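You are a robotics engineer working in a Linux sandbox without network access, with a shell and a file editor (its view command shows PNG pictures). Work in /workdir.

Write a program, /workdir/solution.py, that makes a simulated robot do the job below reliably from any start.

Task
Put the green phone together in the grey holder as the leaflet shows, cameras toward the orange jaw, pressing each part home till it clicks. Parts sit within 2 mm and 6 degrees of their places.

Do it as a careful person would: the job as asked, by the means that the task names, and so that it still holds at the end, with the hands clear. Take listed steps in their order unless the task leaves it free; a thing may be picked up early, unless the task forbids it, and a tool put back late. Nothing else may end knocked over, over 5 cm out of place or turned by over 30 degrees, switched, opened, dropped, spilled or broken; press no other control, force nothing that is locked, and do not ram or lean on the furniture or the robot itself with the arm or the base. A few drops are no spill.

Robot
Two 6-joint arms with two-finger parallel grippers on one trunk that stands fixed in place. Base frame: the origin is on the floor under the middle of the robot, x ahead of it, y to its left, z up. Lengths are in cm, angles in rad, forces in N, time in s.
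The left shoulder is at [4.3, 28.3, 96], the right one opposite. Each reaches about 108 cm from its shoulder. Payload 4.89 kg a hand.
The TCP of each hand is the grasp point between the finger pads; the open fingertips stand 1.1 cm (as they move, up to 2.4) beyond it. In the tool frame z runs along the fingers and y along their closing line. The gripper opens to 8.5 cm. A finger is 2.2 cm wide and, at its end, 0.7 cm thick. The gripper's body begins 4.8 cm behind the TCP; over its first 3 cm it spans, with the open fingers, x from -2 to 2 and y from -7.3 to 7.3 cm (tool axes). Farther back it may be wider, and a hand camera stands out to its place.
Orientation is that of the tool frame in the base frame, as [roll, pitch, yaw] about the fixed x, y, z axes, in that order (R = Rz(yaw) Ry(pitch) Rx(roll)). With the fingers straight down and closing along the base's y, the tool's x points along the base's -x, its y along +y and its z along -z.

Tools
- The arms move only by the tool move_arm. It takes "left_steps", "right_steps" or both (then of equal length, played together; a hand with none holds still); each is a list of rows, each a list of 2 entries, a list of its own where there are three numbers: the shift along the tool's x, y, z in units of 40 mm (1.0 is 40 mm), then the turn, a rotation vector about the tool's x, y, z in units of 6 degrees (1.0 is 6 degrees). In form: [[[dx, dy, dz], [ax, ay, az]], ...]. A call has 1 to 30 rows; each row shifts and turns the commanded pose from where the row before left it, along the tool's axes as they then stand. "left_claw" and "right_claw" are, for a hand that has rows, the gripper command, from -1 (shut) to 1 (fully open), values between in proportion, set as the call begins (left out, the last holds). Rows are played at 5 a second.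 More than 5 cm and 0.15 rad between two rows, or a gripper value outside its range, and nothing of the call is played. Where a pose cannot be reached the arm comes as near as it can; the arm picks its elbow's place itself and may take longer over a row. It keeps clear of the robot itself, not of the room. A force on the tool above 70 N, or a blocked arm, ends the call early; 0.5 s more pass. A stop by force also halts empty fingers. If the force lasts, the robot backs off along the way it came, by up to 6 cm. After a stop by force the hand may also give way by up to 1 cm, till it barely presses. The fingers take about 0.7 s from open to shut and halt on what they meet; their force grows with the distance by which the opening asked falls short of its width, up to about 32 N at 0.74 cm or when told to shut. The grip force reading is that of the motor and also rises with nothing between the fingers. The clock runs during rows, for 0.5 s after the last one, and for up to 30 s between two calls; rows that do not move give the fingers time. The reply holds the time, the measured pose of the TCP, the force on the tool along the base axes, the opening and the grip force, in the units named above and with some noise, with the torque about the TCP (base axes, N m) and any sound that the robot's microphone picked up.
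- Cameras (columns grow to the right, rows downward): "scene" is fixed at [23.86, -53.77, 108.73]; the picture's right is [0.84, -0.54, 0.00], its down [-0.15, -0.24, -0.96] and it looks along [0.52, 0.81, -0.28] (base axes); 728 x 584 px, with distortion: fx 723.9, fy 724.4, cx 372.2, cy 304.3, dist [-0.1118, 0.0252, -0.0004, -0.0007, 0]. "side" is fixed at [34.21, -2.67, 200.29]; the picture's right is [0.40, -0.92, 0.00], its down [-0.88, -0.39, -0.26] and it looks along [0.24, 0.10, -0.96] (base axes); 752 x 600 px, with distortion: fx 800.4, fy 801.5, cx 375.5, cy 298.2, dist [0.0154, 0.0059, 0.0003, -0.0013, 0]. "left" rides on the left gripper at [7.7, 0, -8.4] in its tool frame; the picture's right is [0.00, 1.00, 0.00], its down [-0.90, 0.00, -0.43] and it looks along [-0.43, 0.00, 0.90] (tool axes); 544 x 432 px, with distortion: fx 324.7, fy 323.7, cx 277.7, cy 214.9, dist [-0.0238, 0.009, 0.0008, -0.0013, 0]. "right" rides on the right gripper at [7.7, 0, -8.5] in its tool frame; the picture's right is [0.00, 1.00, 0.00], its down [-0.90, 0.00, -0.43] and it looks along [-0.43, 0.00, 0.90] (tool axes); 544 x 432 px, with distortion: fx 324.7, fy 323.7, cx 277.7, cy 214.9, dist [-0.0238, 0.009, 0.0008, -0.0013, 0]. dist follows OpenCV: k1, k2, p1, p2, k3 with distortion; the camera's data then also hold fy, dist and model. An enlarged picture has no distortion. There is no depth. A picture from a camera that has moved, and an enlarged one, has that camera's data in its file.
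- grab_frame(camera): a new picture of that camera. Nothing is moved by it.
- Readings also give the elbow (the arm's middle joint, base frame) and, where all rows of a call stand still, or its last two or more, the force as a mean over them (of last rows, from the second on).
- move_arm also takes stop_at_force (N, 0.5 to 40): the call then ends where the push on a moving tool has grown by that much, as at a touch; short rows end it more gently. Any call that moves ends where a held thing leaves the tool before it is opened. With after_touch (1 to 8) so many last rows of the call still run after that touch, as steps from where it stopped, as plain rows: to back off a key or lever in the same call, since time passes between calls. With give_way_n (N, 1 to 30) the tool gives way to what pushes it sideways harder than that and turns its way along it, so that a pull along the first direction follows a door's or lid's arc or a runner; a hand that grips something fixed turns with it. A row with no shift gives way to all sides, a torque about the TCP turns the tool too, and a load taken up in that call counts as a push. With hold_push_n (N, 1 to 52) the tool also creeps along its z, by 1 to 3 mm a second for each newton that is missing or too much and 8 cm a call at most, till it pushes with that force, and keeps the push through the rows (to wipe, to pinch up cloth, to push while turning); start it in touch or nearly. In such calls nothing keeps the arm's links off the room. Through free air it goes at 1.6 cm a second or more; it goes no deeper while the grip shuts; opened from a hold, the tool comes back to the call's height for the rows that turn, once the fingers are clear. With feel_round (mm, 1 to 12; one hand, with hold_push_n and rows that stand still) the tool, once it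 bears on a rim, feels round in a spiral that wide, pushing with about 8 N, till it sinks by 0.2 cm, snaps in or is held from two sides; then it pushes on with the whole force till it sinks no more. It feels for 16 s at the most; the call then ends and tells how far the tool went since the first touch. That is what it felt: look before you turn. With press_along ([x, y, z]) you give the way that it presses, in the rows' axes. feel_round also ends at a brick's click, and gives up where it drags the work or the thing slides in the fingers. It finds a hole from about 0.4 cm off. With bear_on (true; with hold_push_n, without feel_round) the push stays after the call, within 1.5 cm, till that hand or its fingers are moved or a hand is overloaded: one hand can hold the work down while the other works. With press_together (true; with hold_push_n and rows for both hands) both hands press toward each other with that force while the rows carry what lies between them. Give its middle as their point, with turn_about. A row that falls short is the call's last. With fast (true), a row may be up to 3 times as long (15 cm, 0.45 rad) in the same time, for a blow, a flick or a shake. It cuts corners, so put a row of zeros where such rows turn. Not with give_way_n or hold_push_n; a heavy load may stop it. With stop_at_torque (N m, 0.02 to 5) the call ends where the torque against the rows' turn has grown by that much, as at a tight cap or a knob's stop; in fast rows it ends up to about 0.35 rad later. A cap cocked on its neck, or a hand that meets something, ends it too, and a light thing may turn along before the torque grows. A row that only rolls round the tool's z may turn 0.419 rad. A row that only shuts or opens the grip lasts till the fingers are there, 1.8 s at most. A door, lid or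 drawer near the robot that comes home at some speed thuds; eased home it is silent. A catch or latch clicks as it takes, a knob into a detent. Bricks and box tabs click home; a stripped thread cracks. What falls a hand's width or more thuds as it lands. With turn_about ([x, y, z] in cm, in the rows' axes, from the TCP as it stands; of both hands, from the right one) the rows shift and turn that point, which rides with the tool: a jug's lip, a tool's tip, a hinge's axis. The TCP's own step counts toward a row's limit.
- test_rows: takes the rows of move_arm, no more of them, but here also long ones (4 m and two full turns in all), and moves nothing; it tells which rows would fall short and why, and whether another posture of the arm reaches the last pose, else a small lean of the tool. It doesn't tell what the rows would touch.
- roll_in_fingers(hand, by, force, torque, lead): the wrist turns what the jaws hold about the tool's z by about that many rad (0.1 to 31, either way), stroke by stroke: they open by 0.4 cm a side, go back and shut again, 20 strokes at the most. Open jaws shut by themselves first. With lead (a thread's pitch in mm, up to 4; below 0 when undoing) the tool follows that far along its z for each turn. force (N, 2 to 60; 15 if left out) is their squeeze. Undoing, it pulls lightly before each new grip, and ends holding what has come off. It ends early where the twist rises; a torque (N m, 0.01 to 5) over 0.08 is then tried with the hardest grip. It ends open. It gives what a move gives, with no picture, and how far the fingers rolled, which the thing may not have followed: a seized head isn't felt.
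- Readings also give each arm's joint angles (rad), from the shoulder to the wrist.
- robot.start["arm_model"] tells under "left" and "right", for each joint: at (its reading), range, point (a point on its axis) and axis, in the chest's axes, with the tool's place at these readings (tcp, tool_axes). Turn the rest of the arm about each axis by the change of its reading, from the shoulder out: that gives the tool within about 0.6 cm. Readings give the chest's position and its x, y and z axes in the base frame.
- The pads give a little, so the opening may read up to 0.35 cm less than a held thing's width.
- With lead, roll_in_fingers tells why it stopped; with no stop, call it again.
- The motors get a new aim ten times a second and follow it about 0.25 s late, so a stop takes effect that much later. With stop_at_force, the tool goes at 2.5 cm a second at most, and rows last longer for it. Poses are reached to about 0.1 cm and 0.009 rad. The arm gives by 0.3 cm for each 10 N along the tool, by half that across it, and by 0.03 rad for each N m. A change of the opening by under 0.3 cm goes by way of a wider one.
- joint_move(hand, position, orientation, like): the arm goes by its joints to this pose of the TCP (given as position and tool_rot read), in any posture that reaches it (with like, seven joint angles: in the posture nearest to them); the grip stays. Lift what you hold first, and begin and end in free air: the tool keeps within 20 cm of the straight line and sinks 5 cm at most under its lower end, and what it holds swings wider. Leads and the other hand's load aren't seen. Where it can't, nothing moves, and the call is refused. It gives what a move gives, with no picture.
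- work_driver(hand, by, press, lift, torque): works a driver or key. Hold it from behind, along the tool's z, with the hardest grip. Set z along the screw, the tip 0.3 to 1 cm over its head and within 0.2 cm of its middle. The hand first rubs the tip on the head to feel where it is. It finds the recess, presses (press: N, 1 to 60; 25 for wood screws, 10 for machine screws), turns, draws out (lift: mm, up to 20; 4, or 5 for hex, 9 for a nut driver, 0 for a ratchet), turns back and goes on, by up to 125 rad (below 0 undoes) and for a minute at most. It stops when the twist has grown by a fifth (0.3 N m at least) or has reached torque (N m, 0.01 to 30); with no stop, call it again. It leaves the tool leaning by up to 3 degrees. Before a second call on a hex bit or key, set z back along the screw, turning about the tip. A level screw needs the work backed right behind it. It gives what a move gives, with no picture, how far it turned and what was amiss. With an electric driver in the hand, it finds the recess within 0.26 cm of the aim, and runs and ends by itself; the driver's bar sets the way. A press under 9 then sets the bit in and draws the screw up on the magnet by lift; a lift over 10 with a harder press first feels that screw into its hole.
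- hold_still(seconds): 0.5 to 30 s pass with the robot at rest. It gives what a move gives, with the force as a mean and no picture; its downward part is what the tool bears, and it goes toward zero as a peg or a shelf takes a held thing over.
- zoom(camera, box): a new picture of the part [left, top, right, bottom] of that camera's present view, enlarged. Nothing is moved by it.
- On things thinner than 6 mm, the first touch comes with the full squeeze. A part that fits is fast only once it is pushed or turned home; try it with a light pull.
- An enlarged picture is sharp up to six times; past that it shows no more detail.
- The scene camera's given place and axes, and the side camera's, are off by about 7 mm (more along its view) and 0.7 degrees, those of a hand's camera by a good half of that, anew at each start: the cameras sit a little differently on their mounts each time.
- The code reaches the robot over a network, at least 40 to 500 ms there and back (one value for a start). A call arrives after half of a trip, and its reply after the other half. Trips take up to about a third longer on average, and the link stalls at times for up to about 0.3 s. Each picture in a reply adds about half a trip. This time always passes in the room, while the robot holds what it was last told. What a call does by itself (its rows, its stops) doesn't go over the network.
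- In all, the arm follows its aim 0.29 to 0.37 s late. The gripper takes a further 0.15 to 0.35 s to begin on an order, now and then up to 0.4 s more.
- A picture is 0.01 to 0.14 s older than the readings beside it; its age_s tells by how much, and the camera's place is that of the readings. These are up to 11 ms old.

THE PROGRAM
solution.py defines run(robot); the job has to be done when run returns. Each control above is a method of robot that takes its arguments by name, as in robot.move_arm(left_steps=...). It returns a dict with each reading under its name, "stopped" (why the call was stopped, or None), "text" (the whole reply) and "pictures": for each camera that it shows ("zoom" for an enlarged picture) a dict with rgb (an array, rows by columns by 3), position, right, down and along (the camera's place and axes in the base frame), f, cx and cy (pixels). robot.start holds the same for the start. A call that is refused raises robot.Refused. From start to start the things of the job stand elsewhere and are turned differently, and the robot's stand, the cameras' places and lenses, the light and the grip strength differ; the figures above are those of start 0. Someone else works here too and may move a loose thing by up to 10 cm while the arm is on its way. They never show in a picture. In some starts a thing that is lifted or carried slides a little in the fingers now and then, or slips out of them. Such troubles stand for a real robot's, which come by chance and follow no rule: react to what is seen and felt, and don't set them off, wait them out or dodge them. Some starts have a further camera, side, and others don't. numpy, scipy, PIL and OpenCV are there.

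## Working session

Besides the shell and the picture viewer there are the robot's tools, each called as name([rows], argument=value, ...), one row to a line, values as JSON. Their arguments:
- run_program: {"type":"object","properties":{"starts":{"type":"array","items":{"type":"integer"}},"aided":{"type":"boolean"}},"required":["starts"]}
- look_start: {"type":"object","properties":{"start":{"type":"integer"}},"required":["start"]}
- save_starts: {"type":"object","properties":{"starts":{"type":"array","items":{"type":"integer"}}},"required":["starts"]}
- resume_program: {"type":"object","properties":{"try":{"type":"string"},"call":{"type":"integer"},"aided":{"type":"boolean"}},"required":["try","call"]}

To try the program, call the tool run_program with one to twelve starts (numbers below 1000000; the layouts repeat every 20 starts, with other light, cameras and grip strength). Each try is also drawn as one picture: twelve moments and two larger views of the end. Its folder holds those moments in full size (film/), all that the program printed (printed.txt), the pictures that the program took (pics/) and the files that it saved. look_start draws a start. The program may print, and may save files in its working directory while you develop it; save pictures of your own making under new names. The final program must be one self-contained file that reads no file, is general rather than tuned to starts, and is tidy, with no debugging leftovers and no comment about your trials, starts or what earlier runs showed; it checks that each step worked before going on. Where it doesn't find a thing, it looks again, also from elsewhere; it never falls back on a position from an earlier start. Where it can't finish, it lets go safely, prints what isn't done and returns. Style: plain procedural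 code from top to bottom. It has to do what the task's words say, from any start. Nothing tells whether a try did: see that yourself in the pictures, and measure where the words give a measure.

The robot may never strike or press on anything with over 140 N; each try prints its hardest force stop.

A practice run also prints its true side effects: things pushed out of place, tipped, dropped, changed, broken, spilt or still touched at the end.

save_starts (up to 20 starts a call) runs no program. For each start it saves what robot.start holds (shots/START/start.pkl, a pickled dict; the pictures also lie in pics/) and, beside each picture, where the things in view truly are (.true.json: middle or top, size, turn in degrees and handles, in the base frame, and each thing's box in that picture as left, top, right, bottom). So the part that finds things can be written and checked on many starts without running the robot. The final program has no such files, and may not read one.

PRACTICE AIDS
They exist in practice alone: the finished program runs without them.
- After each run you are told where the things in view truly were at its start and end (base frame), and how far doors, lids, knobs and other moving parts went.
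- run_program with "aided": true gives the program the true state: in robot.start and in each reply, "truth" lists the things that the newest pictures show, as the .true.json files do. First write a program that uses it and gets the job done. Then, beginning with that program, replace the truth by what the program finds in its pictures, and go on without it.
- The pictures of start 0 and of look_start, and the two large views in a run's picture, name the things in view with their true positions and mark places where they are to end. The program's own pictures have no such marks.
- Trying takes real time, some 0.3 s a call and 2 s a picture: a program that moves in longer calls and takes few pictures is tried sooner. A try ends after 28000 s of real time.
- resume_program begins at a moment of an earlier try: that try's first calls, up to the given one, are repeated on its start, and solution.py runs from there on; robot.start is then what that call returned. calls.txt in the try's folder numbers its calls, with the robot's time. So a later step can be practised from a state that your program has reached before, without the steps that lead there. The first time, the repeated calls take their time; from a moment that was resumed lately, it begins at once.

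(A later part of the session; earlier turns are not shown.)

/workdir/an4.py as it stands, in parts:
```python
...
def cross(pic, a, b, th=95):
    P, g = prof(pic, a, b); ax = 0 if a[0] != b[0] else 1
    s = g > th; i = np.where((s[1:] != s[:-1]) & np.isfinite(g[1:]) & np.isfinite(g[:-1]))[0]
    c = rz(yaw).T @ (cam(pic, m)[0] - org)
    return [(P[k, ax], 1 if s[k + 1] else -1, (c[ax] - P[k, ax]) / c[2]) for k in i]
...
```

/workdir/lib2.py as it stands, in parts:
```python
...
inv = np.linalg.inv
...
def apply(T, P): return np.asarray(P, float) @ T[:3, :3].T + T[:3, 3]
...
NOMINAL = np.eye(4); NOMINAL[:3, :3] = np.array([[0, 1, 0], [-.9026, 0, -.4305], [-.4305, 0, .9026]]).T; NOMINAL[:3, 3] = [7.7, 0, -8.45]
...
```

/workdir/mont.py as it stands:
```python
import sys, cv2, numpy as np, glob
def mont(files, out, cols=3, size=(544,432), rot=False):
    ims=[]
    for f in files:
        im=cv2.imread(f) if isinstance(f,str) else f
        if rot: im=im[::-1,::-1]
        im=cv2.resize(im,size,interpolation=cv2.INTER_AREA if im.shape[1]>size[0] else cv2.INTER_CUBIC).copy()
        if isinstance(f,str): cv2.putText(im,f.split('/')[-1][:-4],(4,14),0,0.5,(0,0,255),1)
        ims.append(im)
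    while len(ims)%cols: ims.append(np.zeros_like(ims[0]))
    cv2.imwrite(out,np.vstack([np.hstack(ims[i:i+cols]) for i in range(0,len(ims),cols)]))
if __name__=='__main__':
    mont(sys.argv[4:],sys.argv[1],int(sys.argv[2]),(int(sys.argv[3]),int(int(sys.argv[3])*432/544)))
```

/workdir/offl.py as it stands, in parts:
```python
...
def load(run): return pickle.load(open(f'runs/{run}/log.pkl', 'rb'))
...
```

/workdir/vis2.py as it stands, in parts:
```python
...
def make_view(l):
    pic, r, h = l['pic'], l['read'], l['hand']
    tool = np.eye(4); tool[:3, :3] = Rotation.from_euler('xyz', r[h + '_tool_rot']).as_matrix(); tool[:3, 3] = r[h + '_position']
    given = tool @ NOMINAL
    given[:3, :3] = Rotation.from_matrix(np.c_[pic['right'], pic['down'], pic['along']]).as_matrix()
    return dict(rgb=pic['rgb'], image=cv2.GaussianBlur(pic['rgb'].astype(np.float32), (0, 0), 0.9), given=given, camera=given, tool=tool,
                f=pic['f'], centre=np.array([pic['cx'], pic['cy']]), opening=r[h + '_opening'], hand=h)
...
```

View /workdir/my/t.png

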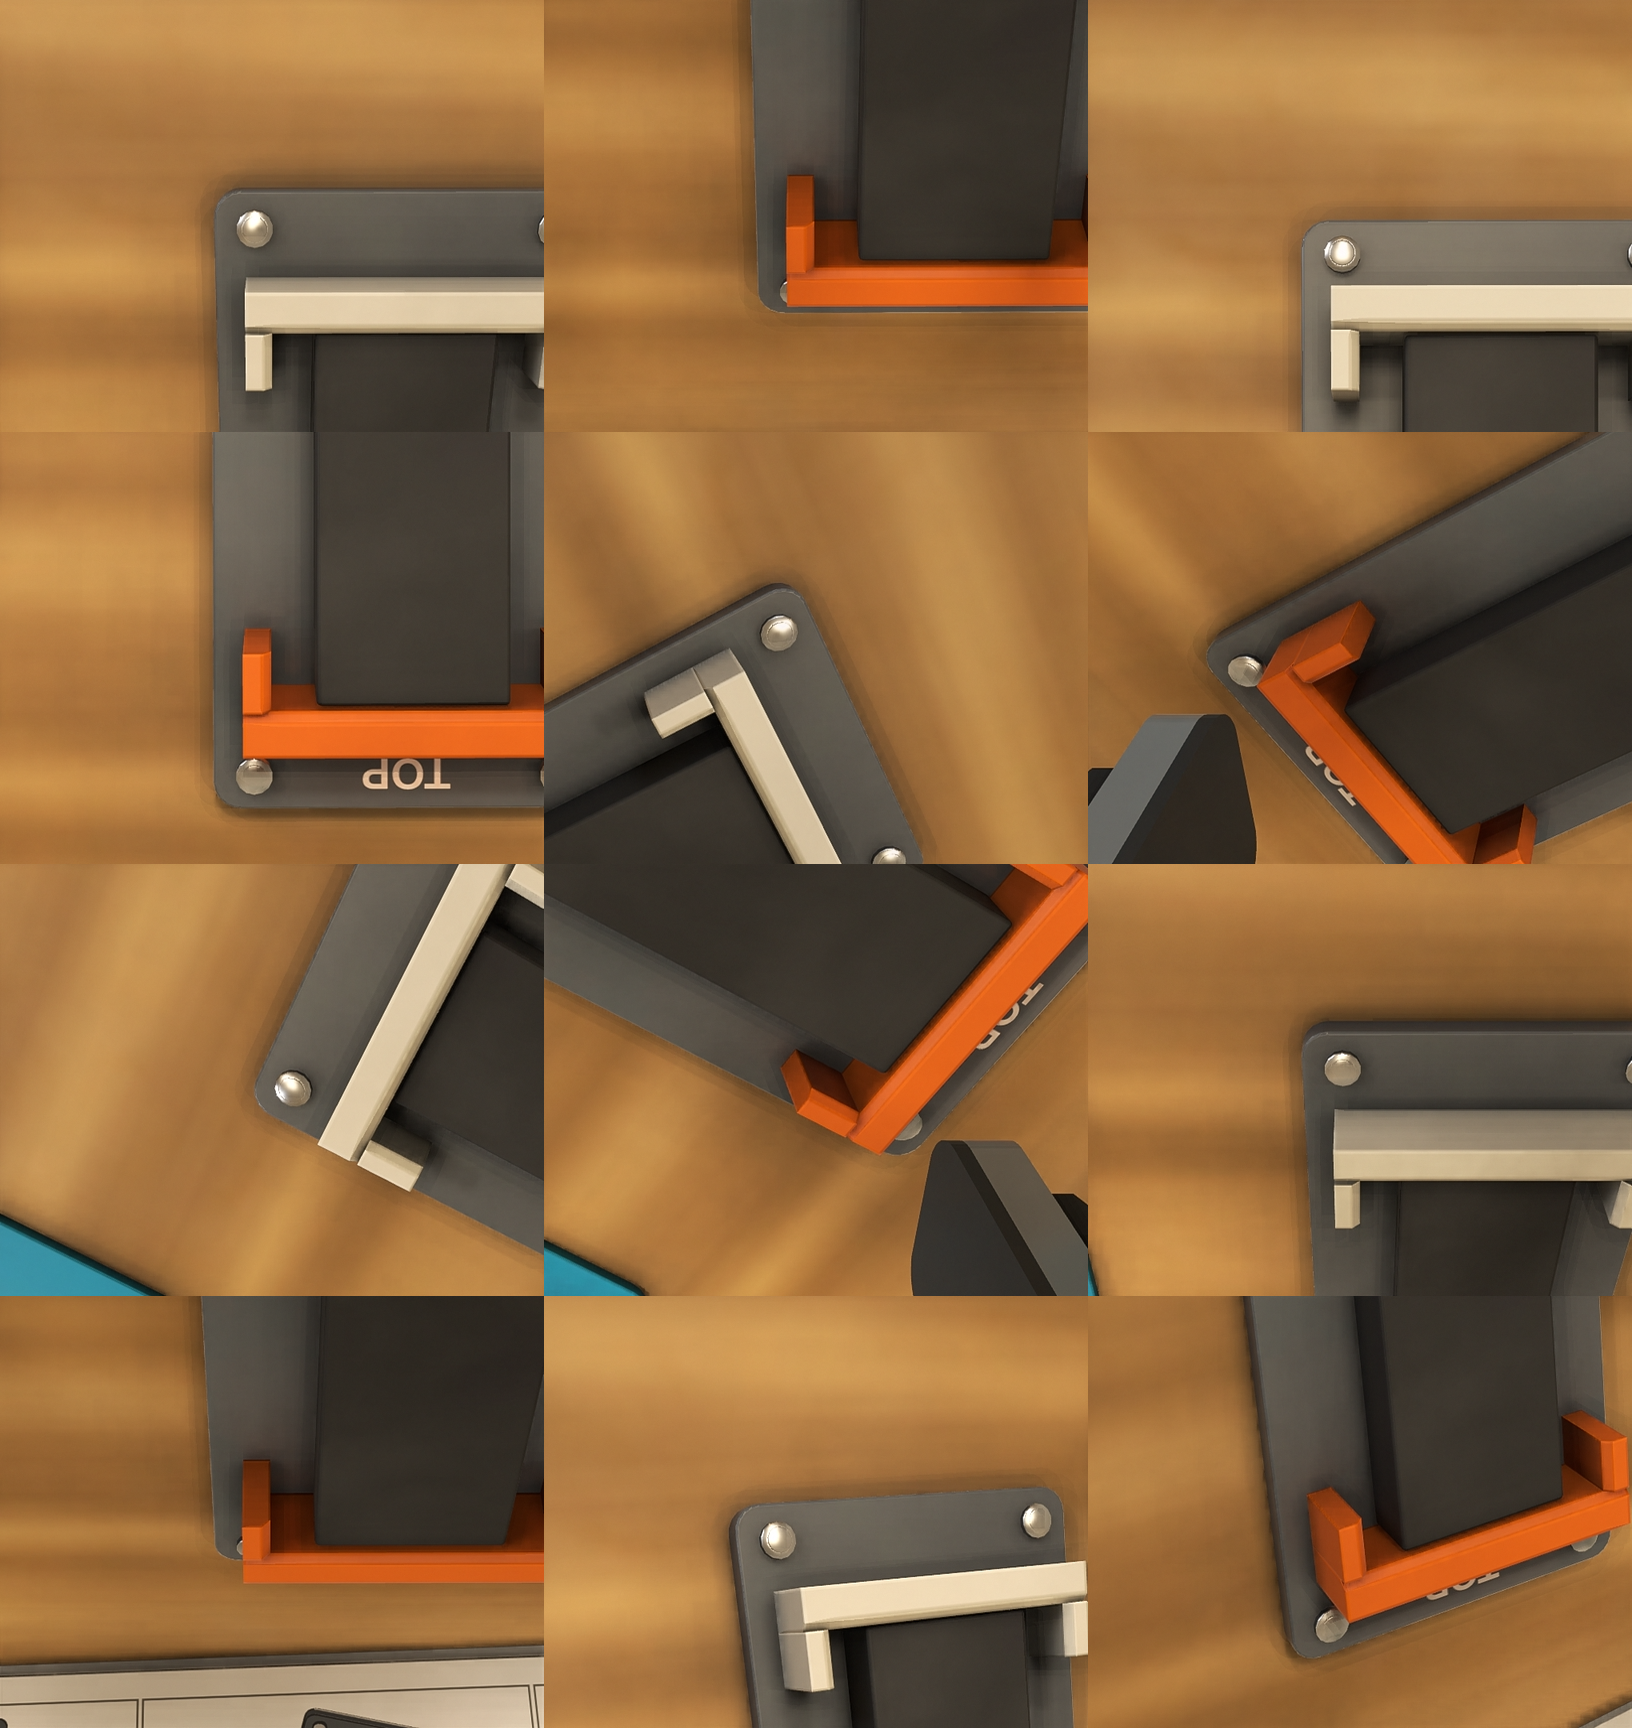

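```bash
cd /workdir; python - <<'E'
from offl import *
for run in ('005_start1','007_start1','016_start1'):
    L=load(run)
    for h in ('left','right'):
        D=[];Rr=[]
        for l in L:
            if l['hand']!=h: continue
            v=make_view(l); p=l['pic']
            D.append(apply(inv(v['tool']),p['position'])); Rr.append(Rotation.from_matrix((v['tool']@NOMINAL)[:3,:3].T@v['given'][:3,:3]).as_rotvec())
        if D:
            D=np.array(D);Rr=np.array(Rr); print(run,h,len(D),D.mean(0),D.std(0),abs(D-D.mean(0)).max(0),'rot',Rr.mean(0)*1e3,Rr.std(0)*1e3)
print(L[0]['pic']['position'],L[0]['pic']['right'],L[0]['read']['right_tool_rot'],L[0]['read']['right_position'])
E
sed -n 150,200p runs/016_start1/printed.txt | cut -c1-250
```

```text
005_start1 left 40 [ 7.649 -0.059 -8.389] [0.042 0.031 0.02 ] [0.119 0.105 0.043] rot [ 0.055  0.137 -0.83 ] [0.715 0.846 0.565]
007_start1 left 15 [ 7.659 -0.061 -8.388] [0.049 0.033 0.016] [0.114 0.07  0.03 ] rot [-0.305  0.214 -0.973] [0.687 0.635 0.58 ]
007_start1 right 47 [ 7.73   0.079 -8.544] [0.101 0.08  0.032] [0.192 0.154 0.09 ] rot [-0.194  0.223 -0.577] [0.694 0.719 0.643]
016_start1 left 8 [ 7.648 -0.069 -8.384] [0.011 0.014 0.014] [0.019 0.022 0.026] rot [-0.777  0.163 -0.891] [0.422 0.509 0.491]
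016_start1 right 36 [ 7.775  0.132 -8.541] [0.017 0.015 0.017] [0.039 0.029 0.038] rot [-0.372  0.155 -0.8  ] [0.699 0.519 0.547]
[ 55.07 -13.54  87.97] [ 0.036  0.999 -0.002] [-3.14, 0.0, 3.105] [62.82, -13.99, 79.44]
   over 0.03
pressed board cover [73.805 -0.919 76.747] [0.1  0.14 0.26] tool [ 0.005 -0.062 -4.573] n 226 226
   off [-0.001 -0.031  0.05 ]
   truth {'name': 'board cover', 'centre': [73.8, -0.9, 76.8], 'size': [3.4, 2.6, 0.2], 'yaw': -90.0, 'tilt': 0, 'foot_top_z': [76.7, 76.9]}
===== port cover
before port cover [ 57.517 -18.033  75.31 ] [ 0.   -0.   -2.31] tool [-0.074  0.104 -4.48 ] n 141 152
settled (1) r t 341.7 at [ 57.5  -18.06  77.44] err [-0.02 -0.03  0.03] F [ 0.2 -1.1 -0.4] M [-0.02, 0.0, 0.0] w 3.91 0.0 
up r t 347.3 at [ 57.42 -18.03  79.9 ] err [-0.04 -0.04 -0.  ] F [-0.33  0.    0.47] M [0.0, 0.0, 0.02] w 2.95 23.1 
held port cover [ 57.425 -18.072  77.895] [-1.69 -0.2   1.92] tool [ 0.003 -0.028 -2.005] n 95 109
above (1) r t 351.4 at [64.37  1.08 79.32] err [ 0.02  0.01 -0.04] F [ 0.2  0.1 -0.1] M [-0.01, 0.01, -0.02] w 2.95 23.0 
touch r t 352.6 at [64.38  1.07 79.28] err [-0.04  0.04  0.79] F [ 0.  -0.1  0.6] M [-0.04, 0.01, -0.02] w 2.95 23.8 stopped in row 3 (right hand):
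   part over its place [ 0.034 -0.007  0.515]
open r t 353.9 at [64.38  1.07 79.28] err [0. 0. 0.] F [-0.04 -0.08  0.14] M [0.03, 0.01, -0.02] w 3.33 0.0 
left port cover [64.297  1.05  76.876] [ 0.66 -0.67 -4.69] tool [-0.053 -0.106 -4.433] n 135 152
   off [-0.048 -0.043  0.117]
press 3 r t 359.4 at [64.4   1.06 79.28] err [ 0.05 -0.03  0.83] F [0.6 0.5 0.6] M [0.0, -0.01, 0.03] w 0.0 33.8 heard: snap | stopped in row 6 (right hand):
   over 0.03
pressed port cover [64.337  1.097 76.81 ] [ 0.33 -0.31 -4.77] tool [ 0.063 -0.001 -4.49 ] n 131 152
   off [-0.008  0.004  0.051]
   truth {'name': 'port cover', 'centre': [64.4, 1.1, 76.8], 'size': [3.0, 1.1, 0.2], 'yaw': -95.0, 'tilt': 0, 'foot_top_z': [76.7, 76.9]}
===== green back shell
before green back shell [62.5   20.391 74.526] [-0.   -0.    0.24] tool [ 0.059 -0.075 -4.644] n 162 174
settled (3) l t 373.3 at [62.44 20.45 76.68] err [-0.06  0.06 -0.06] F [-0.2 -0.2 -0.7] M [0.03, -0.02, 0.0] w 6.83 0.1 
up l t 378.3 at [62.44 20.45 79.22] err [-0.14  0.09  0.1 ] F [0.02 0.24 0.28] M [-0.03, 0.01, 0.02] w 5.79 24.0 
held green back shell [62.378 20.536 77.287] [0.41 1.22 0.01] tool [-0.057  0.08  -1.934] n 114 172
above (5) l t 386.1 at [70.   -0.1  78.81] err [-0.01 -0.01 -0.  ] F [ 0.5  1.  -0.6] M [0.02, 0.04, -0.01] w 5.79 23.9 
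touch l t 387.5 at [69.98 -0.07 78.62] err [-0.07  0.08  0.68] F [0.6 1.3 0.9] M [0.02, 0.05, -0.07] w 5.79 24.2 stopped in row 4 (left hand): 
   part over its place [-0.036  0.024  0.41 ]
press held l t 388.9 at [69.97 -0.03 78.57] err [-0.01  0.04  0.75] F [1.1 2.1 1.4] M [0.06, 0.1, -0.07] w 5.79 24.2 stopped in row 5 (left hand): 
press held l t 390.7 at [69.99  0.01 78.41] err [0.02 0.04 0.64] F [ 1.1  3.1 -0.5] M [-0.24, 0.03, 0.01] w 5.79 24.5 heard: snap | stopped in row 6 (left hand): 
   part over its place [-0.03   0.091  0.199]
open l t 393.2 at [69.99  0.02 78.41] err [0.   0.01 0.  ] F [-0.06  0.05  0.1 ] M [0.05, -0.02, 0.01] w 6.12 0.1 
left green back shell [69.996 -0.017 76.31 ] [ 0.04 -0.08  0.31] tool [-0.075  0.13  -4.209] n 160 174
   off [ 0.008 -0.004  0.034]
press 3 l t 398.8 at [69.95 -0.1  79.48] err [-0.04 -0.09  0.73] F [ 0.3 -0.3 -0.3] M [0.02, 0.0, -0.01] w 0.02 34.0 stopped in row 7 (left hand): 
   over -0.07
press 6 l t 400.2 at [69.95 -0.1  79.48] err [0.  0.  1.2] F [1.1 0.9 0.1] M [0.0, 0.01, -0.01] w 0.02 33.8 stopped in row 4 (left hand): 
   over -0.07
press 10 l t 401.9 at [69.95 -0.1  79.48] err [0.  0.  1.2] F [0.1 0.  1.2] M [-0.03, -0.01, -0.05] w 0.02 33.8 stopped in row 6 (left hand): 
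   over -0.07
press 15 l t 404.1 at [69.95 -0.11 79.48] err [ 0.   -0.01  1.2 ] F [ 0.6 -1.1  1.4] M [-0.03, 0.01, 0.0] w 0.02 33.8 stopped in row 8 (left hand): 
   over -0.07
pressed green back shell [69.995 -0.027 76.3  ] [-0.01  0.07  0.33] tool [ 0.035 -0.016 -5.17 ] n 163 174
   off [ 0.007 -0.014  0.025]
   truth {'name': 'green back shell', 'centre': [70.0, 0.0, 76.8], 'size': [5.8, 13.0, 0.8], 'yaw': -90.0, 'tilt': 0, 'foot_top_z': [76.4, 77.1]}
```

```bash
mkdir -p /workdir/src && cd /workdir/src && cat > a_head.py <<'E'
"""Puts the green phone together in the grey holder.

Every thing is known by its shape, a list of coloured blocks and discs in its own axes: u along the
phone toward the orange jaw, v to the left, z up from its foot. A thing is found roughly by matching
its sketch against a picture, and exactly by fitting its edges in close pictures of the hand cameras.
Poses are 4 x 4 matrices in the base frame; lengths are in cm.
"""
import cv2
import numpy as np
from numpy.linalg import inv, norm
from scipy import fft
from scipy.spatial.transform import Rotation
import pickle, time, traceback #D
np.set_printoptions(suppress=True, linewidth=200, precision=3) #D
LOG = [] #D
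E
cat > c_pose.py <<'E'


# ---------------------------------------------------------------- poses

def placed(position=(0, 0, 0), yaw=0.0, pitch=0.0, roll=0.0):
    pose = np.eye(4)
    pose[:3, :3] = Rotation.from_euler('xyz', [roll, pitch, yaw], degrees=True).as_matrix()
    pose[:3, 3] = position
    return pose


def shifted(pose, shift):
    """The pose moved along the base axes."""
    pose = pose.copy()
    pose[:3, 3] += shift
    return pose


def lifted(pose, height):
    return shifted(pose, [0, 0, height])


def nudged(pose, change):
    """The pose shifted by change[:3] and turned by change[3:], both in its own axes."""
    step = np.eye(4)
    step[:3, :3] = cv2.Rodrigues(np.array(change[3:6], float))[0]
    step[:3, 3] = change[:3]
    return pose @ step


def apply(pose, points):
    return np.asarray(points, float) @ pose[:3, :3].T + pose[:3, 3]


def yaw_of(pose):
    return np.degrees(np.arctan2(pose[1, 0], pose[0, 0]))


def tilt_of(pose):
    return np.degrees(np.arccos(min(pose[2, 2], 1)))
E
cat > d_move.py <<'E'


# ---------------------------------------------------------------- moving

DOWN = np.diag([-1.0, 1.0, -1.0, 1.0])
HALF_FINGER = 1.1
WIDE_OPEN = 8.5
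ARM_STRETCH = 80.7


def tip(opening):
    """How far the fingertips stand beyond the TCP."""
    return 2.43 - 5.7 * (1 - np.sqrt(1 - ((opening - 1.16) / 11.4) ** 2))


def make_hand(robot, side):
    arm = robot.start['arm_model'][side]
    joints, across = np.array(arm['point']), np.array(arm['axis'][1])
    hand = dict(robot=robot, side=side, sign=1 if side == 'left' else -1, mount=np.zeros(6),
                shoulder=robot.start['chest position'] + joints[0] @ robot.start['chest axes'],
                wrist_aside=abs((joints[6] - joints[0]) @ across),
                wrist_link=norm(np.cross(joints[6] - joints[5], arm['axis'][6])),
                wrist_back=abs((arm['tcp'] - joints[5]) @ arm['axis'][6]))
    take_readings(hand, robot.start)
    hand['aim'] = hand['pose'].copy()
    return hand


def take_readings(hand, reply):
    side = hand['side']
    roll, pitch, yaw = np.degrees(reply[side + '_tool_rot'])
    hand['pose'] = placed(reply[side + '_position'], yaw, pitch, roll)
    hand['opening'] = reply[side + '_opening']
    hand['reply'] = reply #D


def reaches(hand, tool):
    """Whether the arm gets to this pose of the tool with its elbow still a little bent."""
    wrist = apply(tool, [0, 0, -hand['wrist_back']]) - hand['shoulder']
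    bearing = np.arctan2(wrist[1], wrist[0]) + hand['sign'] * np.arcsin(hand['wrist_aside'] / norm(wrist[:2]))
    across = np.array([-np.sin(bearing), np.cos(bearing), 0])
    link = np.cross(tool[:3, 2], across)
    return norm(wrist - across * (wrist @ across) - hand['wrist_link'] * link / norm(link)) < ARM_STRETCH


def move(hand, goal, opening=None, stride=4.0, still=0, **options):
    """A straight move. Rows count from the pose last commanded, so the hand keeps track of that."""
    start, side = hand['aim'], hand['side']
    shift = goal[:3, 3] - start[:3, 3]
    turn = Rotation.from_matrix(start[:3, :3].T @ goal[:3, :3]).as_rotvec()
    count = int(np.clip(np.ceil(max(norm(shift) / stride, norm(turn) / 0.14)), 1, 30 - still))
    rows = [[(shift @ nudged(start, np.r_[0, 0, 0, turn * i / count])[:3, :3] / count / 4).tolist(),
             (np.degrees(turn) / count / 6).tolist()] for i in range(count)]
    options[side + '_steps'] = rows + [[[0, 0, 0], [0, 0, 0]]] * still
    if opening is not None:
        options[side + '_claw'] = float(np.clip(opening / 4.26 - 1, -1, 1))
    reply = hand['robot'].move_arm(**options)
    take_readings(hand, reply)
    miss = hand['pose'][:3, 3] - goal[:3, 3]
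    askew = norm(hand['pose'][:3, :3] - goal[:3, :3]) > 0.02
    if askew or reply['stopped'] or norm(miss) > 0.6:
        hand['aim'] = shifted(goal, miss) if not askew else hand['pose'].copy()
    else:
        hand['aim'] = shifted(goal, 0.7 * miss)
    say(hand, goal, miss, options) #D
    return reply


def park(hand):
    home = placed([52, 40 * hand['sign'], 100]) @ DOWN
    if norm(hand['pose'][:3, 3] - home[:3, 3]) > 1:
        move(hand, home)
E
cat > e_see.py <<'E'


# ---------------------------------------------------------------- pictures

CAMERA = placed([7.7, 0, -8.45], yaw=90, roll=-25.5)
PICTURE = np.array([544, 432])


def snap(hand, point, size):
    """An enlarged picture, about size cm high, round this point."""
    lens = hand['robot'].start['pictures'][hand['side']]
    ray = apply(inv(hand['pose'] @ CAMERA), point)
    extent = PICTURE * np.clip(size * lens['f'] / ray[2] / PICTURE[1], 0.17, 0.995)
    middle = [lens['cx'], lens['cy']] + lens['f'] * ray[:2] / ray[2]
    corner = np.clip(middle - extent / 2, 0, PICTURE - extent)
    box = [int(edge) for edge in np.r_[corner, corner + extent]]
    picture = hand['robot'].zoom(camera=hand['side'], box=box)['pictures']['zoom']
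    given = hand['pose'] @ CAMERA
    given[:3, :3] = Rotation.from_matrix(np.c_[picture['right'], picture['down'], picture['along']]).as_matrix()
    view = dict(rgb=picture['rgb'], f=picture['f'], centre=np.array([picture['cx'], picture['cy']]),
                given=given, camera=nudged(given, hand['mount']), tool=hand['pose'], opening=hand['opening'])
    view['side'] = hand['side']; view['index'] = len(LOG); view['position'] = picture['position']; LOG.append(view) #D
    return view


def viewpoint(hand, point, size, floor, aside=0.0, yaw=0.0, roll=0.0, least_lean=0):
    """A pose of the tool that shows the point clear of the fingers, leaning as little as the reach allows."""
    distance = max(14.5, 1.45 * size)
    for lean in range(least_lean, 46, 2):
        for back in range(30):
            slant = np.radians(29) - np.arctan(size / 2 / (distance + back))
            seen_at = CAMERA[:3, 3] + (distance + back) * np.array([-np.sin(slant), 0, np.cos(slant)])
            tool = (placed(point, pitch=-lean) @ placed(roll=roll) @ placed(yaw=yaw) @ DOWN
                    @ placed([0, aside, 0] - seen_at))
            if apply(tool, [[x, y, 2.4] for x in (-1.1, 1.1) for y in (-4, 4)])[:, 2].min() > floor:
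                break
        if reaches(hand, tool):
            return tool
    return None
E
cat > z_debug.py <<'E'


def say(hand, goal, miss, options): #D
    r = hand['reply']; s = hand['side'] #D
    extra = [l for l in r['text'].split('\n') if not l.startswith(tuple(a + b for a in ('left', 'right') for b in ('_position', '_tool_rot', '_wrist_force', '_mean force', '_ft_torque', '_opening', '_grasp_force', '_joint angles', '_elbow', ' joints allow')) + ('time:', 'chest position', 'chest axes'))] #D
    CALLS.append('%3d %s t %.1f n %d at %s miss %s rot %s F %s w %s %s q4 %.2f %s' % (len(CALLS) + len(LOG) + 1, s[0], r['time'], len(options[s + '_steps']), hand['pose'][:3, 3].round(2), miss.round(2), (1000 * Rotation.from_matrix(hand['pose'][:3, :3] @ goal[:3, :3].T).as_rotvec()).round(), r.get(s + '_mean force', r[s + '_wrist_force']), hand['opening'], r[s + '_grasp_force'], r[s + '_joint angles'][3], ' | '.join(e[:18] if e.startswith('stopped in') and 'as much' in e else e for e in extra)[:300])) #D
CALLS = [] #D
def dump(): #D
    for v in LOG: v['jpg'] = cv2.imencode('.png', v.pop('rgb'))[1]; v.pop('image', None) #D
    pickle.dump(LOG, open('log.pkl', 'wb')); open('moves.txt', 'w').write('\n'.join(CALLS) + '\n') #D
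E
cat > ../exp13.py <<'E'
HOLD={0:(70,10),1:(70,0),2:(80,5),3:(80,0),4:(70,-5),5:(85,-5),6:(80,0),7:(80,0),8:(80,5),9:(75,15),10:(75,10),11:(75,15),12:(75,10),13:(70,10),14:(85,-5),15:(80,0),16:(90,-5),17:(85,5),18:(75,15),19:(85,10)}
FR={0:(70.7,23.8),1:(68.1,12),2:(77.2,19.6),3:(80.7,10.9),4:(70.5,6.8),5:(84.3,5.4),6:(79.7,9),7:(80.5,11.8),8:(77.8,17.5),9:(75.7,27.7),10:(72.4,22.2),11:(75.4,27.6),12:(75.5,21.8),13:(67,21.9),14:(82.6,6.5),15:(80.6,11),16:(89.6,5.1),17:(85.5,16.8),18:(73.5,28),19:(85.5,21.8)}
def look(hand, point, size, tag, opening=None, truth=None, **kw):
    T = viewpoint(hand, point, size, 78.3, **kw)
    if T is None: print('unreachable', tag, hand['side'], kw); return
    move(hand, T, opening, still=2); v = snap(hand, point, size); v['tag'] = tag; v['truth'] = truth; v['kw'] = kw; v['size'] = size
def run(robot):
    t0 = time.time()
    L, R = make_hand(robot, 'left'), make_hand(robot, 'right')
    T = {t['name']: t for t in robot.start['truth']}
    F = np.array(T['bare phone frame']['centre']); n = min(FR, key=lambda k: norm(F[:2] - FR[k])); H = np.array([*HOLD[n], 75.5])
    print('layout', n, {k: L[k] for k in ('shoulder', 'wrist_aside', 'wrist_link', 'wrist_back')})
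    for hand, other in ((L, R), (R, L)):
        park(other)
        look(hand, [80, 5, 74], 38, 'lookout', 8.5)
        for kw in (dict(), dict(yaw=70), dict(yaw=-70), dict(least_lean=30)):
            look(hand, H, 20, 'holder', truth=H, **kw)
        for kw in (dict(roll=22), dict(roll=-22), dict(yaw=-80), dict(), dict(least_lean=34), dict(yaw=80)):
            look(hand, H + [-5, 0, 0], 10, 'holder end', truth=H, **kw)
        if hand is L:
            look(hand, H + [-1, 20, -1], 28, 'large mat', truth=T)
            for kw in (dict(aside=3), dict(aside=-3), dict(yaw=70), dict(yaw=-70), dict(least_lean=30), dict(roll=22)):
                look(hand, F, 15, 'bare phone frame', truth=T['bare phone frame'], **kw)
            for name, size in (('slim battery', 8.5), ('green back shell', 15.5)):
                if name in T:
                    for a in (3, -3): look(hand, T[name]['centre'], size, name, truth=T[name], aside=a)
        else:
            look(hand, H + [-4, -16, -1], 24, 'small mat', truth=T)
            for name in ['main board', 'loudspeaker', 'main camera', 'vibration motor', 'usb board', 'earpiece', 'wide camera', 'board cover', 'port cover']:
                if name in T:
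                    for a in (3, -3): look(hand, T[name]['centre'], 4.5, name, T[name]['size'][0] + 1, truth=T[name], aside=a)
    print('real', time.time() - t0)
    dump()
E
cd ..; cat src/a_head.py src/c_pose.py src/d_move.py src/e_see.py src/z_debug.py exp13.py > solution.py; python - <<'E'
exec(open('solution.py').read())
import core1
print(CAMERA, core1.NOMINAL)
class Rb: pass
rb=Rb(); rb.start=pickle.load(open('shots/19/start.pkl','rb'))
for s in ('left','right'):
    h=make_hand(rb,s); print({k:h[k] for k in ('shoulder', 'wrist_aside', 'wrist_link', 'wrist_back')})
    for p,size,kw in (([80,5,74],38,{}),([85,10,75.5],20,{}),([85,10,75.5],20,dict(yaw=70)),([80,10,75.5],10,dict(roll=22)),([80,10,75.5],10,dict(roll=-22)),([80,10,75.5],10,dict(least_lean=34)),([91,12,76.5],4.5,dict(aside=3)),([91,12,76.5],4.5,dict(aside=-3))):
        T=viewpoint(h,np.array(p),size,78.3,**kw); print(p,size,kw,None if T is None else (T[:3,3],tilt_of(T@DOWN).round(), (T@CAMERA)[:3,3]))
print(rb.start['pictures'].keys())
E
```

```text
[[ 0.    -0.903 -0.431  7.7  ]
 [ 1.     0.     0.     0.   ]
 [ 0.    -0.431  0.903 -8.45 ]
 [ 0.     0.     0.     1.   ]] [[ 0.    -0.903 -0.43   7.7  ]
 [ 1.     0.     0.     0.   ]
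 [ 0.    -0.43   0.903 -8.45 ]
 [ 0.     0.     0.     1.   ]]
{'shoulder': array([ 6.018, 41.999, 95.99 ]), 'wrist_aside': np.float64(13.404708000000001), 'wrist_link': np.float64(10.005828474166249), 'wrist_back': np.float64(24.19926)}
[80, 5, 74] 38 {} (array([ 73.377,   5.   , 119.373]), np.float64(6.0), array([ 64.836,   5.   , 126.972]))
[85, 10, 75.5] 20 {} (array([87.677, 10.   , 95.612]), np.float64(0.0), array([ 79.977,  10.   , 104.062]))
[85, 10, 75.5] 20 {'yaw': 70} (array([85.916, 12.516, 95.612]), np.float64(0.0), array([ 83.282,   5.28 , 104.062]))
[80, 10, 75.5] 10 {'roll': 22} (array([84.23 ,  7.123, 82.622]), np.float64(22.0), array([76.53 ,  3.957, 90.456]))
[80, 10, 75.5] 10 {'roll': -22} (array([84.23 , 12.877, 82.622]), np.float64(22.0), array([76.53 , 16.043, 90.456]))
[80, 10, 75.5] 10 {'least_lean': 34} (array([81.041, 10.   , 83.235]), np.float64(34.0), array([69.932, 10.   , 85.935]))
[91, 12, 76.5] 4.5 {'aside': 3} (array([93.516, 15.   , 81.751]), np.float64(2.0), array([85.526, 15.   , 89.927]))
[91, 12, 76.5] 4.5 {'aside': -3} (array([93.144,  9.   , 81.914]), np.float64(6.0), array([84.603,  9.   , 89.513]))
{'shoulder': array([  6.002, -42.001,  95.99 ]), 'wrist_aside': np.float64(13.397294000000002), 'wrist_link': np.float64(9.994343400143903), 'wrist_back': np.float64(24.2)}
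[80, 5, 74] 38 {} (array([ 70.228,   5.   , 118.801]), np.float64(10.0), array([ 61.178,   5.   , 125.785]))
[85, 10, 75.5] 20 {} (array([82.732, 10.   , 95.662]), np.float64(14.0), array([ 73.216,  10.   , 101.998]))
[85, 10, 75.5] 20 {'yaw': 70} (array([81.023, 12.516, 95.236]), np.float64(14.0), array([ 76.423,   5.28 , 102.798]))
[80, 10, 75.5] 10 {'roll': 22} (array([84.23 ,  7.123, 82.622]), np.float64(22.0), array([76.53 ,  3.957, 90.456]))
[80, 10, 75.5] 10 {'roll': -22} (array([82.043, 12.184, 82.709]), np.float64(35.0), array([71.566, 15.35 , 86.012]))
[80, 10, 75.5] 10 {'least_lean': 34} (array([81.041, 10.   , 83.235]), np.float64(34.0), array([69.932, 10.   , 85.935]))
[91, 12, 76.5] 4.5 {'aside': 3} (array([89.949, 15.   , 82.227]), np.float64(38.0), array([78.679, 15.   , 84.145]))
[91, 12, 76.5] 4.5 {'aside': -3} (array([91.163,  9.   , 82.32 ]), np.float64(26.0), array([80.538,  9.   , 86.54 ]))
dict_keys(['scene', 'right', 'left', 'side'])
```

run_program(starts=[36,39,37,29,24,32], aided=true)

```text
start 36: the program ran to its end; ended at 169 s after 106 calls; force stops 0; side effects: none; picture: runs/017_start36/film.png
truly, at the start (base frame, cm): bare phone frame middle [89.6, 5.1, 75.5], turned -94.0 degrees; main board middle [80.9, -16.8, 75.4], turned -88.0 degrees; main camera middle [91.8, -15.6, 75.5], turned -88.0 degrees; earpiece middle [87.0, -26.4, 75.4], turned -88.0 degrees; wide camera middle [86.8, -21.0, 75.5], turned -88.0 degrees; usb board middle [92.2, -26.2, 75.4], turned -88.0 degrees; vibration motor middle [92.0, -20.8, 75.4], turned -88.0 degrees; loudspeaker middle [86.6, -15.8, 75.5], turned -88.0 degrees; slim battery middle [97.6, 13.0, 75.4], turned -94.0 degrees; board cover middle [81.2,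 -24.8, 75.3], turned -88.0 degrees; port cover middle [75.8, -21.4, 75.3], turned -88.0 degrees; green back shell middle [84.6, 13.9, 75.0], turned -94.0 degrees; large parts mat middle [89.9, 9.3, 74.6], turned -94.0 degrees
truly, at the end (base frame, cm): bare phone frame middle [89.6, 5.1, 75.5], turned -94.0 degrees; main board middle [80.9, -16.8, 75.4], turned -88.0 degrees; main camera middle [91.8, -15.6, 75.5], turned -88.0 degrees; earpiece middle [87.0, -26.4, 75.4], turned -88.0 degrees; wide camera middle [86.8, -21.0, 75.5], turned -88.0 degrees; usb board middle [92.2, -26.2, 75.4], turned -88.0 degrees; vibration motor middle [92.0, -20.8, 75.4], turned -88.0 degrees; loudspeaker middle [86.6, -15.8, 75.5], turned -88.0 degrees; slim battery middle [97.6, 13.0, 75.4], turned -94.0 degrees; board cover middle [81.2, -24.8, 75.3], turned -88.0 degrees; port cover middle [75.8, -21.4, 75.3], turned -88.0 degrees; green back shell middle [84.6, 13.9, 75.0], turned -94.0 degrees; small parts mat middle [84.2, -21.1, 74.6], turned -88.0 degrees; large parts mat middle [89.9, 9.3, 74.6], turned -94.0 degrees; green phone leaflet middle [112.3, -5.3, 88.5], turned -89.0 degrees; brown return carton right bottom flap middle [81.3, 55.0, 74.4], turned to -0.0 degrees (shut 90.0, open 0.0)
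truly, parts that move: light switch rocker turns from -7 (shut) to 7 (open) degrees: 7 at the start, 7 to 7 on the way, 7 at the end; brown return carton right wall turns from 90 (shut) to 0 (open) degrees: 2 at the start, 2 to 2 on the way, 2 at the end; brown return carton right bottom flap turns from 90 (shut) to 0 (open) degrees: -0 at the start, -0 to -0 on the way, -0 at the end; brown return carton back bottom flap turns from 90 (shut) to 0 (open) degrees: 0 at the start, 0 to 0 on the way, 0 at the end
layout 16 {'shoulder': array([ 6.02, 42.  , 96.  ]), 'wrist_aside': np.float64(13.399930000000003), 'wrist_link': np.float64(9.994572625987763), 'wrist_back': np.float64(24.200151)}
real 220.1059548854828

start 39: the program ran to its end; ended at 140 s after 106 calls; force stops 0; side effects: none; picture: runs/017_start39/film.png
truly, at the start (base frame, cm): bare phone frame middle [85.5, 21.8, 75.5], turned -90.0 degrees; main board middle [77.4, -3.5, 75.4], turned -83.0 degrees; main camera middle [88.2, -1.4, 75.5], turned -83.0 degrees; earpiece middle [84.3, -12.5, 75.4], turned -83.0 degrees; wide camera middle [83.7, -7.1, 75.5], turned -83.0 degrees; usb board middle [89.5, -11.9, 75.4], turned -83.0 degrees; vibration motor middle [88.8, -6.5, 75.4], turned -83.0 degrees; loudspeaker middle [83.0, -2.0, 75.5], turned -83.0 degrees; slim battery middle [92.9, 30.2, 75.4], turned -90.0 degrees; board cover middle [78.3, -11.4, 75.3], turned -83.0 degrees; port cover middle [72.7, -8.5, 75.3], turned -83.0 degrees; green back shell middle [72.3, 18.6, 74.7], turned -8.0 degrees; small parts mat middle [81.1, -7.4, 74.6], turned -83.0 degrees; large parts mat middle [85.5, 26.0, 74.6], turned -90.0 degrees
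truly, at the end (base frame, cm): bare phone frame middle [85.5, 21.8, 75.5], turned -90.0 degrees; main board middle [77.4, -3.5, 75.4], turned -83.0 degrees; main camera middle [88.2, -1.4, 75.5], turned -83.0 degrees; earpiece middle [84.3, -12.5, 75.4], turned -83.0 degrees; wide camera middle [83.7, -7.1, 75.5], turned -83.0 degrees; usb board middle [89.5, -11.9, 75.4], turned -83.0 degrees; vibration motor middle [88.8, -6.5, 75.4], turned -83.0 degrees; loudspeaker middle [83.0, -2.0, 75.5], turned -83.0 degrees; slim battery middle [92.9, 30.2, 75.4], turned -90.0 degrees; board cover middle [78.3, -11.4, 75.3], turned -83.0 degrees; port cover middle [72.7, -8.5, 75.3], turned -83.0 degrees; green back shell middle [72.3, 18.6, 74.7], turned -8.0 degrees; small parts mat middle [81.1, -7.4, 74.6], turned -83.0 degrees; green phone leaflet middle [107.0, 11.1, 88.5], turned -88.0 degrees; large parts mat middle [85.5, 26.0, 74.6], turned -90.0 degrees
truly, parts that move: light switch rocker turns from -7 (shut) to 7 (open) degrees: 7 at the start, 7 to 7 on the way, 7 at the end; brown return carton right top flap turns from 90 (shut) to 0 (open) degrees: -0 at the start, -0 to -0 on the way, -0 at the end
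layout 19 {'shoulder': array([ 6.028, 41.999, 96.01 ]), 'wrist_aside': np.float64(13.402736), 'wrist_link': np.float64(10.004902896493103), 'wrist_back': np.float64(24.210181000000002)}
real 197.7586305141449

start 37: the program ran to its end; ended at 167 s after 106 calls; force stops 0; side effects: none; picture: runs/017_start37/film.png
truly, at the start (base frame, cm): bare phone frame middle [85.5, 16.8, 75.5], turned -90.0 degrees; main board middle [76.4, -8.6, 75.4], turned -79.0 degrees; main camera middle [87.1, -5.8, 75.5], turned -79.0 degrees; earpiece middle [83.9, -17.2, 75.4], turned -79.0 degrees; wide camera middle [82.9, -11.9, 75.5], turned -79.0 degrees; usb board middle [89.0, -16.2, 75.4], turned -79.0 degrees; vibration motor middle [88.0, -10.9, 75.4], turned -79.0 degrees; loudspeaker middle [82.0, -6.8, 75.5], turned -79.0 degrees; slim battery middle [92.9, 25.2, 75.4], turned -90.0 degrees; board cover middle [77.9, -16.5, 75.3], turned -79.0 degrees; port cover middle [72.1, -13.9, 75.3], turned -79.0 degrees; green back shell middle [70.5, 20.2, 74.6], turned -171.0 degrees; small parts mat middle [80.4, -12.4, 74.6], turned -79.0 degrees
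truly, at the end (base frame, cm): bare phone frame middle [85.5, 16.8, 75.5], turned -90.0 degrees; main board middle [76.4, -8.6, 75.4], turned -79.0 degrees; main camera middle [87.1, -5.8, 75.5], turned -79.0 degrees; earpiece middle [83.9, -17.2, 75.4], turned -79.0 degrees; wide camera middle [82.9, -11.9, 75.5], turned -79.0 degrees; usb board middle [89.0, -16.2, 75.4], turned -79.0 degrees; vibration motor middle [88.0, -10.9, 75.4], turned -79.0 degrees; loudspeaker middle [82.0, -6.8, 75.5], turned -79.0 degrees; slim battery middle [92.9, 25.2, 75.4], turned -90.0 degrees; board cover middle [77.9, -16.5, 75.3], turned -79.0 degrees; port cover middle [72.1, -13.9, 75.3], turned -79.0 degrees; green back shell middle [70.5, 20.2, 74.6], turned -171.0 degrees; small parts mat middle [80.4, -12.4, 74.6], turned -79.0 degrees; green phone leaflet middle [106.9, 5.0, 88.5], turned -90.0 degrees; large parts mat middle [85.5, 21.0, 74.6], turned -90.0 degrees; brown return carton right bottom flap middle [76.3, 65.0, 74.4], turned to -0.0 degrees (shut 90.0, open 0.0)
truly, parts that move: light switch rocker turns from -7 (shut) to 7 (open) degrees: 7 at the start, 7 to 7 on the way, 7 at the end; brown return carton right wall turns from 90 (shut) to 0 (open) degrees: 2 at the start, 2 to 2 on the way, 2 at the end; brown return carton right bottom flap turns from 90 (shut) to 0 (open) degrees: -0 at the start, -0 to -0 on the way, -0 at the end; brown return carton back bottom flap turns from 90 (shut) to 0 (open) degrees: 0 at the start, 0 to 0 on the way, 0 at the end
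layout 17 {'shoulder': array([ 6.008, 41.999, 96.   ]), 'wrist_aside': np.float64(13.404799999999998), 'wrist_link': np.float64(10.005765437289092), 'wrist_back': np.float64(24.210122999999996)}
real 212.84639644622803

start 29: the program ran to its end; ended at 177 s after 106 calls; force stops 0; side effects: none; picture: runs/017_start29/film.png
truly, at the start (base frame, cm): bare phone frame middle [75.7, 27.6, 75.5], turned -86.0 degrees; main board middle [71.2, 5.8, 75.4], turned -95.0 degrees; main camera middle [82.2, 5.6, 75.5], turned -95.0 degrees; earpiece middle [76.1, -4.5, 75.4], turned -95.0 degrees; wide camera middle [76.6, 0.9, 75.5], turned -95.0 degrees; usb board middle [81.3, -5.0, 75.4], turned -95.0 degrees; vibration motor middle [81.8, 0.4, 75.4], turned -95.0 degrees; loudspeaker middle [77.1, 6.1, 75.5], turned -95.0 degrees; slim battery middle [82.5, 36.5, 75.4], turned -86.0 degrees; board cover middle [70.5, -2.2, 75.3], turned -95.0 degrees; port cover middle [65.6, 1.9, 75.3], turned -95.0 degrees; green back shell middle [69.5, 35.6, 75.0], turned -86.0 degrees; large parts mat middle [75.4, 31.8, 74.6], turned -86.0 degrees; red tape gun middle [77.4, 55.4, 76.9], turned 10.0 degrees; small parts mat middle [74.0, 1.1, 74.6], turned -95.0 degrees
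truly, at the end (base frame, cm): bare phone frame middle [75.7, 27.6, 75.5], turned -86.0 degrees; main board middle [71.2, 5.8, 75.4], turned -95.0 degrees; main camera middle [82.2, 5.6, 75.5], turned -95.0 degrees; earpiece middle [76.1, -4.5, 75.4], turned -95.0 degrees; wide camera middle [76.6, 0.9, 75.5], turned -95.0 degrees; usb board middle [81.3, -5.0, 75.4], turned -95.0 degrees; vibration motor middle [81.8, 0.4, 75.4], turned -95.0 degrees; loudspeaker middle [77.1, 6.1, 75.5], turned -95.0 degrees; slim battery middle [82.5, 36.5, 75.4], turned -86.0 degrees; board cover middle [70.5, -2.2, 75.3], turned -95.0 degrees; port cover middle [65.6, 1.9, 75.3], turned -95.0 degrees; green back shell middle [69.5, 35.6, 75.0], turned -86.0 degrees; small parts mat middle [74.0, 1.1, 74.6], turned -95.0 degrees; green phone leaflet middle [96.9, 15.0, 88.5], turned -90.0 degrees; large parts mat middle [75.4, 31.8, 74.6], turned -86.0 degrees; red tape gun middle [77.4, 55.4, 76.9], turned 10.0 degrees
truly, parts that move: light switch rocker turns from -7 (shut) to 7 (open) degrees: 7 at the start, 7 to 7 on the way, 7 at the end; brown return carton right top flap turns from 90 (shut) to 0 (open) degrees: -0 at the start, -0 to -0 on the way, -0 at the end; brown return carton right wall turns from 90 (shut) to 0 (open) degrees: 2 at the start, 2 to 2 on the way, 2 at the end
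layout 9 {'shoulder': array([ 6.008, 41.989, 96.01 ]), 'wrist_aside': np.float64(13.400345999999997), 'wrist_link': np.float64(9.999348106354182), 'wrist_back': np.float64(24.198796999999995)}
real 223.7542188167572

start 24: the program ran to its end; ended at 187 s after 106 calls; force stops 0; side effects: none; picture: runs/017_start24/film.png
truly, at the start (base frame, cm): bare phone frame middle [70.5, 6.8, 75.5], turned -90.0 degrees; main board middle [66.6, -17.3, 75.4], turned -101.0 degrees; main camera middle [77.5, -18.6, 75.5], turned -101.0 degrees; earpiece middle [70.4, -28.1, 75.4], turned -101.0 degrees; wide camera middle [71.5, -22.8, 75.5], turned -101.0 degrees; usb board middle [75.5, -29.0, 75.4], turned -101.0 degrees; vibration motor middle [76.6, -23.7, 75.4], turned -101.0 degrees; loudspeaker middle [72.4, -17.7, 75.5], turned -101.0 degrees; slim battery middle [77.9, 15.2, 75.4], turned -90.0 degrees; board cover middle [65.1, -25.2, 75.3], turned -101.0 degrees; port cover middle [60.7, -20.7, 75.3], turned -101.0 degrees; green back shell middle [57.1, 10.9, 74.7], turned -158.0 degrees; large parts mat middle [70.5, 11.0, 74.6], turned -90.0 degrees; small parts mat middle [68.9, -22.3, 74.6], turned -101.0 degrees; red tape gun middle [72.4, 35.4, 76.9], turned 10.0 degrees; green phone leaflet middle [91.9, -5.0, 88.5], turned -90.0 degrees
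truly, at the end (base frame, cm): bare phone frame middle [70.5, 6.8, 75.5], turned -90.0 degrees; main board middle [66.6, -17.3, 75.4], turned -101.0 degrees; main camera middle [77.5, -18.6, 75.5], turned -101.0 degrees; earpiece middle [70.4, -28.1, 75.4], turned -101.0 degrees; wide camera middle [71.5, -22.8, 75.5], turned -101.0 degrees; usb board middle [75.5, -29.0, 75.4], turned -101.0 degrees; vibration motor middle [76.6, -23.7, 75.4], turned -101.0 degrees; loudspeaker middle [72.4, -17.7, 75.5], turned -101.0 degrees; slim battery middle [77.9, 15.2, 75.4], turned -90.0 degrees; board cover middle [65.1, -25.2, 75.3], turned -101.0 degrees; port cover middle [60.7, -20.7, 75.3], turned -101.0 degrees; green back shell middle [57.1, 10.9, 74.7], turned -158.0 degrees; small parts mat middle [68.9, -22.3, 74.6], turned -101.0 degrees; brown return carton right bottom flap middle [61.3, 55.0, 74.4], turned to -0.0 degrees (shut 90.0, open 0.0); brown return carton back bottom flap middle [60.9, 58.0, 75.1], turned to 0.0 degrees (shut 90.0, open 0.0); red tape gun middle [72.4, 35.4, 76.9], turned 10.0 degrees
truly, parts that move: light switch rocker turns from -7 (shut) to 7 (open) degrees: 7 at the start, 7 to 7 on the way, 7 at the end; brown return carton right bottom flap turns from 90 (shut) to 0 (open) degrees: -0 at the start, -0 to -0 on the way, -0 at the end; brown return carton back bottom flap turns from 90 (shut) to 0 (open) degrees: 0 at the start, 0 to 0 on the way, 0 at the end; brown return carton right wall turns from 90 (shut) to 0 (open) degrees: 2 at the start, 2 to 2 on the way, 2 at the end
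layout 4 {'shoulder': array([ 6.01, 42.  , 95.99]), 'wrist_aside': np.float64(13.400682000000002), 'wrist_link': np.float64(10.000196926069206), 'wrist_back': np.float64(24.212732)}
real 236.795991897583

start 32: the program ran to its end; ended at 140 s after 106 calls; force stops 0; side effects: none; picture: runs/017_start32/film.png
truly, at the start (base frame, cm): bare phone frame middle [75.5, 21.8, 75.5], turned -90.0 degrees; main board middle [70.3, -3.4, 75.4], turned -89.0 degrees; main camera middle [81.3, -2.3, 75.5], turned -89.0 degrees; earpiece middle [76.4, -13.0, 75.4], turned -89.0 degrees; wide camera middle [76.2, -7.6, 75.5], turned -89.0 degrees; usb board middle [81.6, -12.9, 75.4], turned -89.0 degrees; vibration motor middle [81.4, -7.5, 75.4], turned -89.0 degrees; loudspeaker middle [76.1, -2.4, 75.5], turned -89.0 degrees; slim battery middle [82.9, 30.2, 75.4], turned -90.0 degrees; board cover middle [70.5, -11.4, 75.3], turned -89.0 degrees; port cover middle [65.3, -7.9, 75.3], turned -89.0 degrees; green back shell middle [59.5, 25.8, 74.4], turned -180.0 degrees; large parts mat middle [75.5, 26.0, 74.6], turned -90.0 degrees; green phone leaflet middle [96.9, 10.0, 88.5], turned -90.0 degrees; small parts mat middle [73.6, -7.7, 74.6], turned -89.0 degrees; red tape gun middle [77.4, 50.4, 76.9], turned 10.0 degrees
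truly, at the end (base frame, cm): bare phone frame middle [75.5, 21.8, 75.5], turned -90.0 degrees; main board middle [70.3, -3.4, 75.4], turned -89.0 degrees; main camera middle [81.3, -2.3, 75.5], turned -89.0 degrees; earpiece middle [76.4, -13.0, 75.4], turned -89.0 degrees; wide camera middle [76.2, -7.6, 75.5], turned -89.0 degrees; usb board middle [81.6, -12.9, 75.4], turned -89.0 degrees; vibration motor middle [81.4, -7.5, 75.4], turned -89.0 degrees; loudspeaker middle [76.1, -2.4, 75.5], turned -89.0 degrees; slim battery middle [82.9, 30.2, 75.4], turned -90.0 degrees; board cover middle [70.5, -11.4, 75.3], turned -89.0 degrees; port cover middle [65.3, -7.9, 75.3], turned -89.0 degrees; green back shell middle [59.5, 25.8, 74.4], turned -180.0 degrees; small parts mat middle [73.6, -7.7, 74.6], turned -89.0 degrees; green phone leaflet middle [96.9, 10.0, 88.5], turned -90.0 degrees; large parts mat middle [75.5, 26.0, 74.6], turned -90.0 degrees; red tape gun middle [77.4, 50.4, 76.9], turned 10.0 degrees
truly, parts that move: light switch rocker turns from -7 (shut) to 7 (open) degrees: 7 at the start, 7 to 7 on the way, 7 at the end; brown return carton right top flap turns from 90 (shut) to 0 (open) degrees: -0 at the start, -0 to -0 on the way, -0 at the end; brown return carton right bottom flap turns from 90 (shut) to 0 (open) degrees: -0 at the start, -0 to -0 on the way, -0 at the end; brown return carton back bottom flap turns from 90 (shut) to 0 (open) degrees: 0 at the start, 0 to 0 on the way, 0 at the end
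layout 12 {'shoulder': array([ 5.99, 41.99, 96.01]), 'wrist_aside': np.float64(13.401336999999998), 'wrist_link': np.float64(9.99211394121189), 'wrist_back': np.float64(24.209008)}
real 195.03541946411133
```

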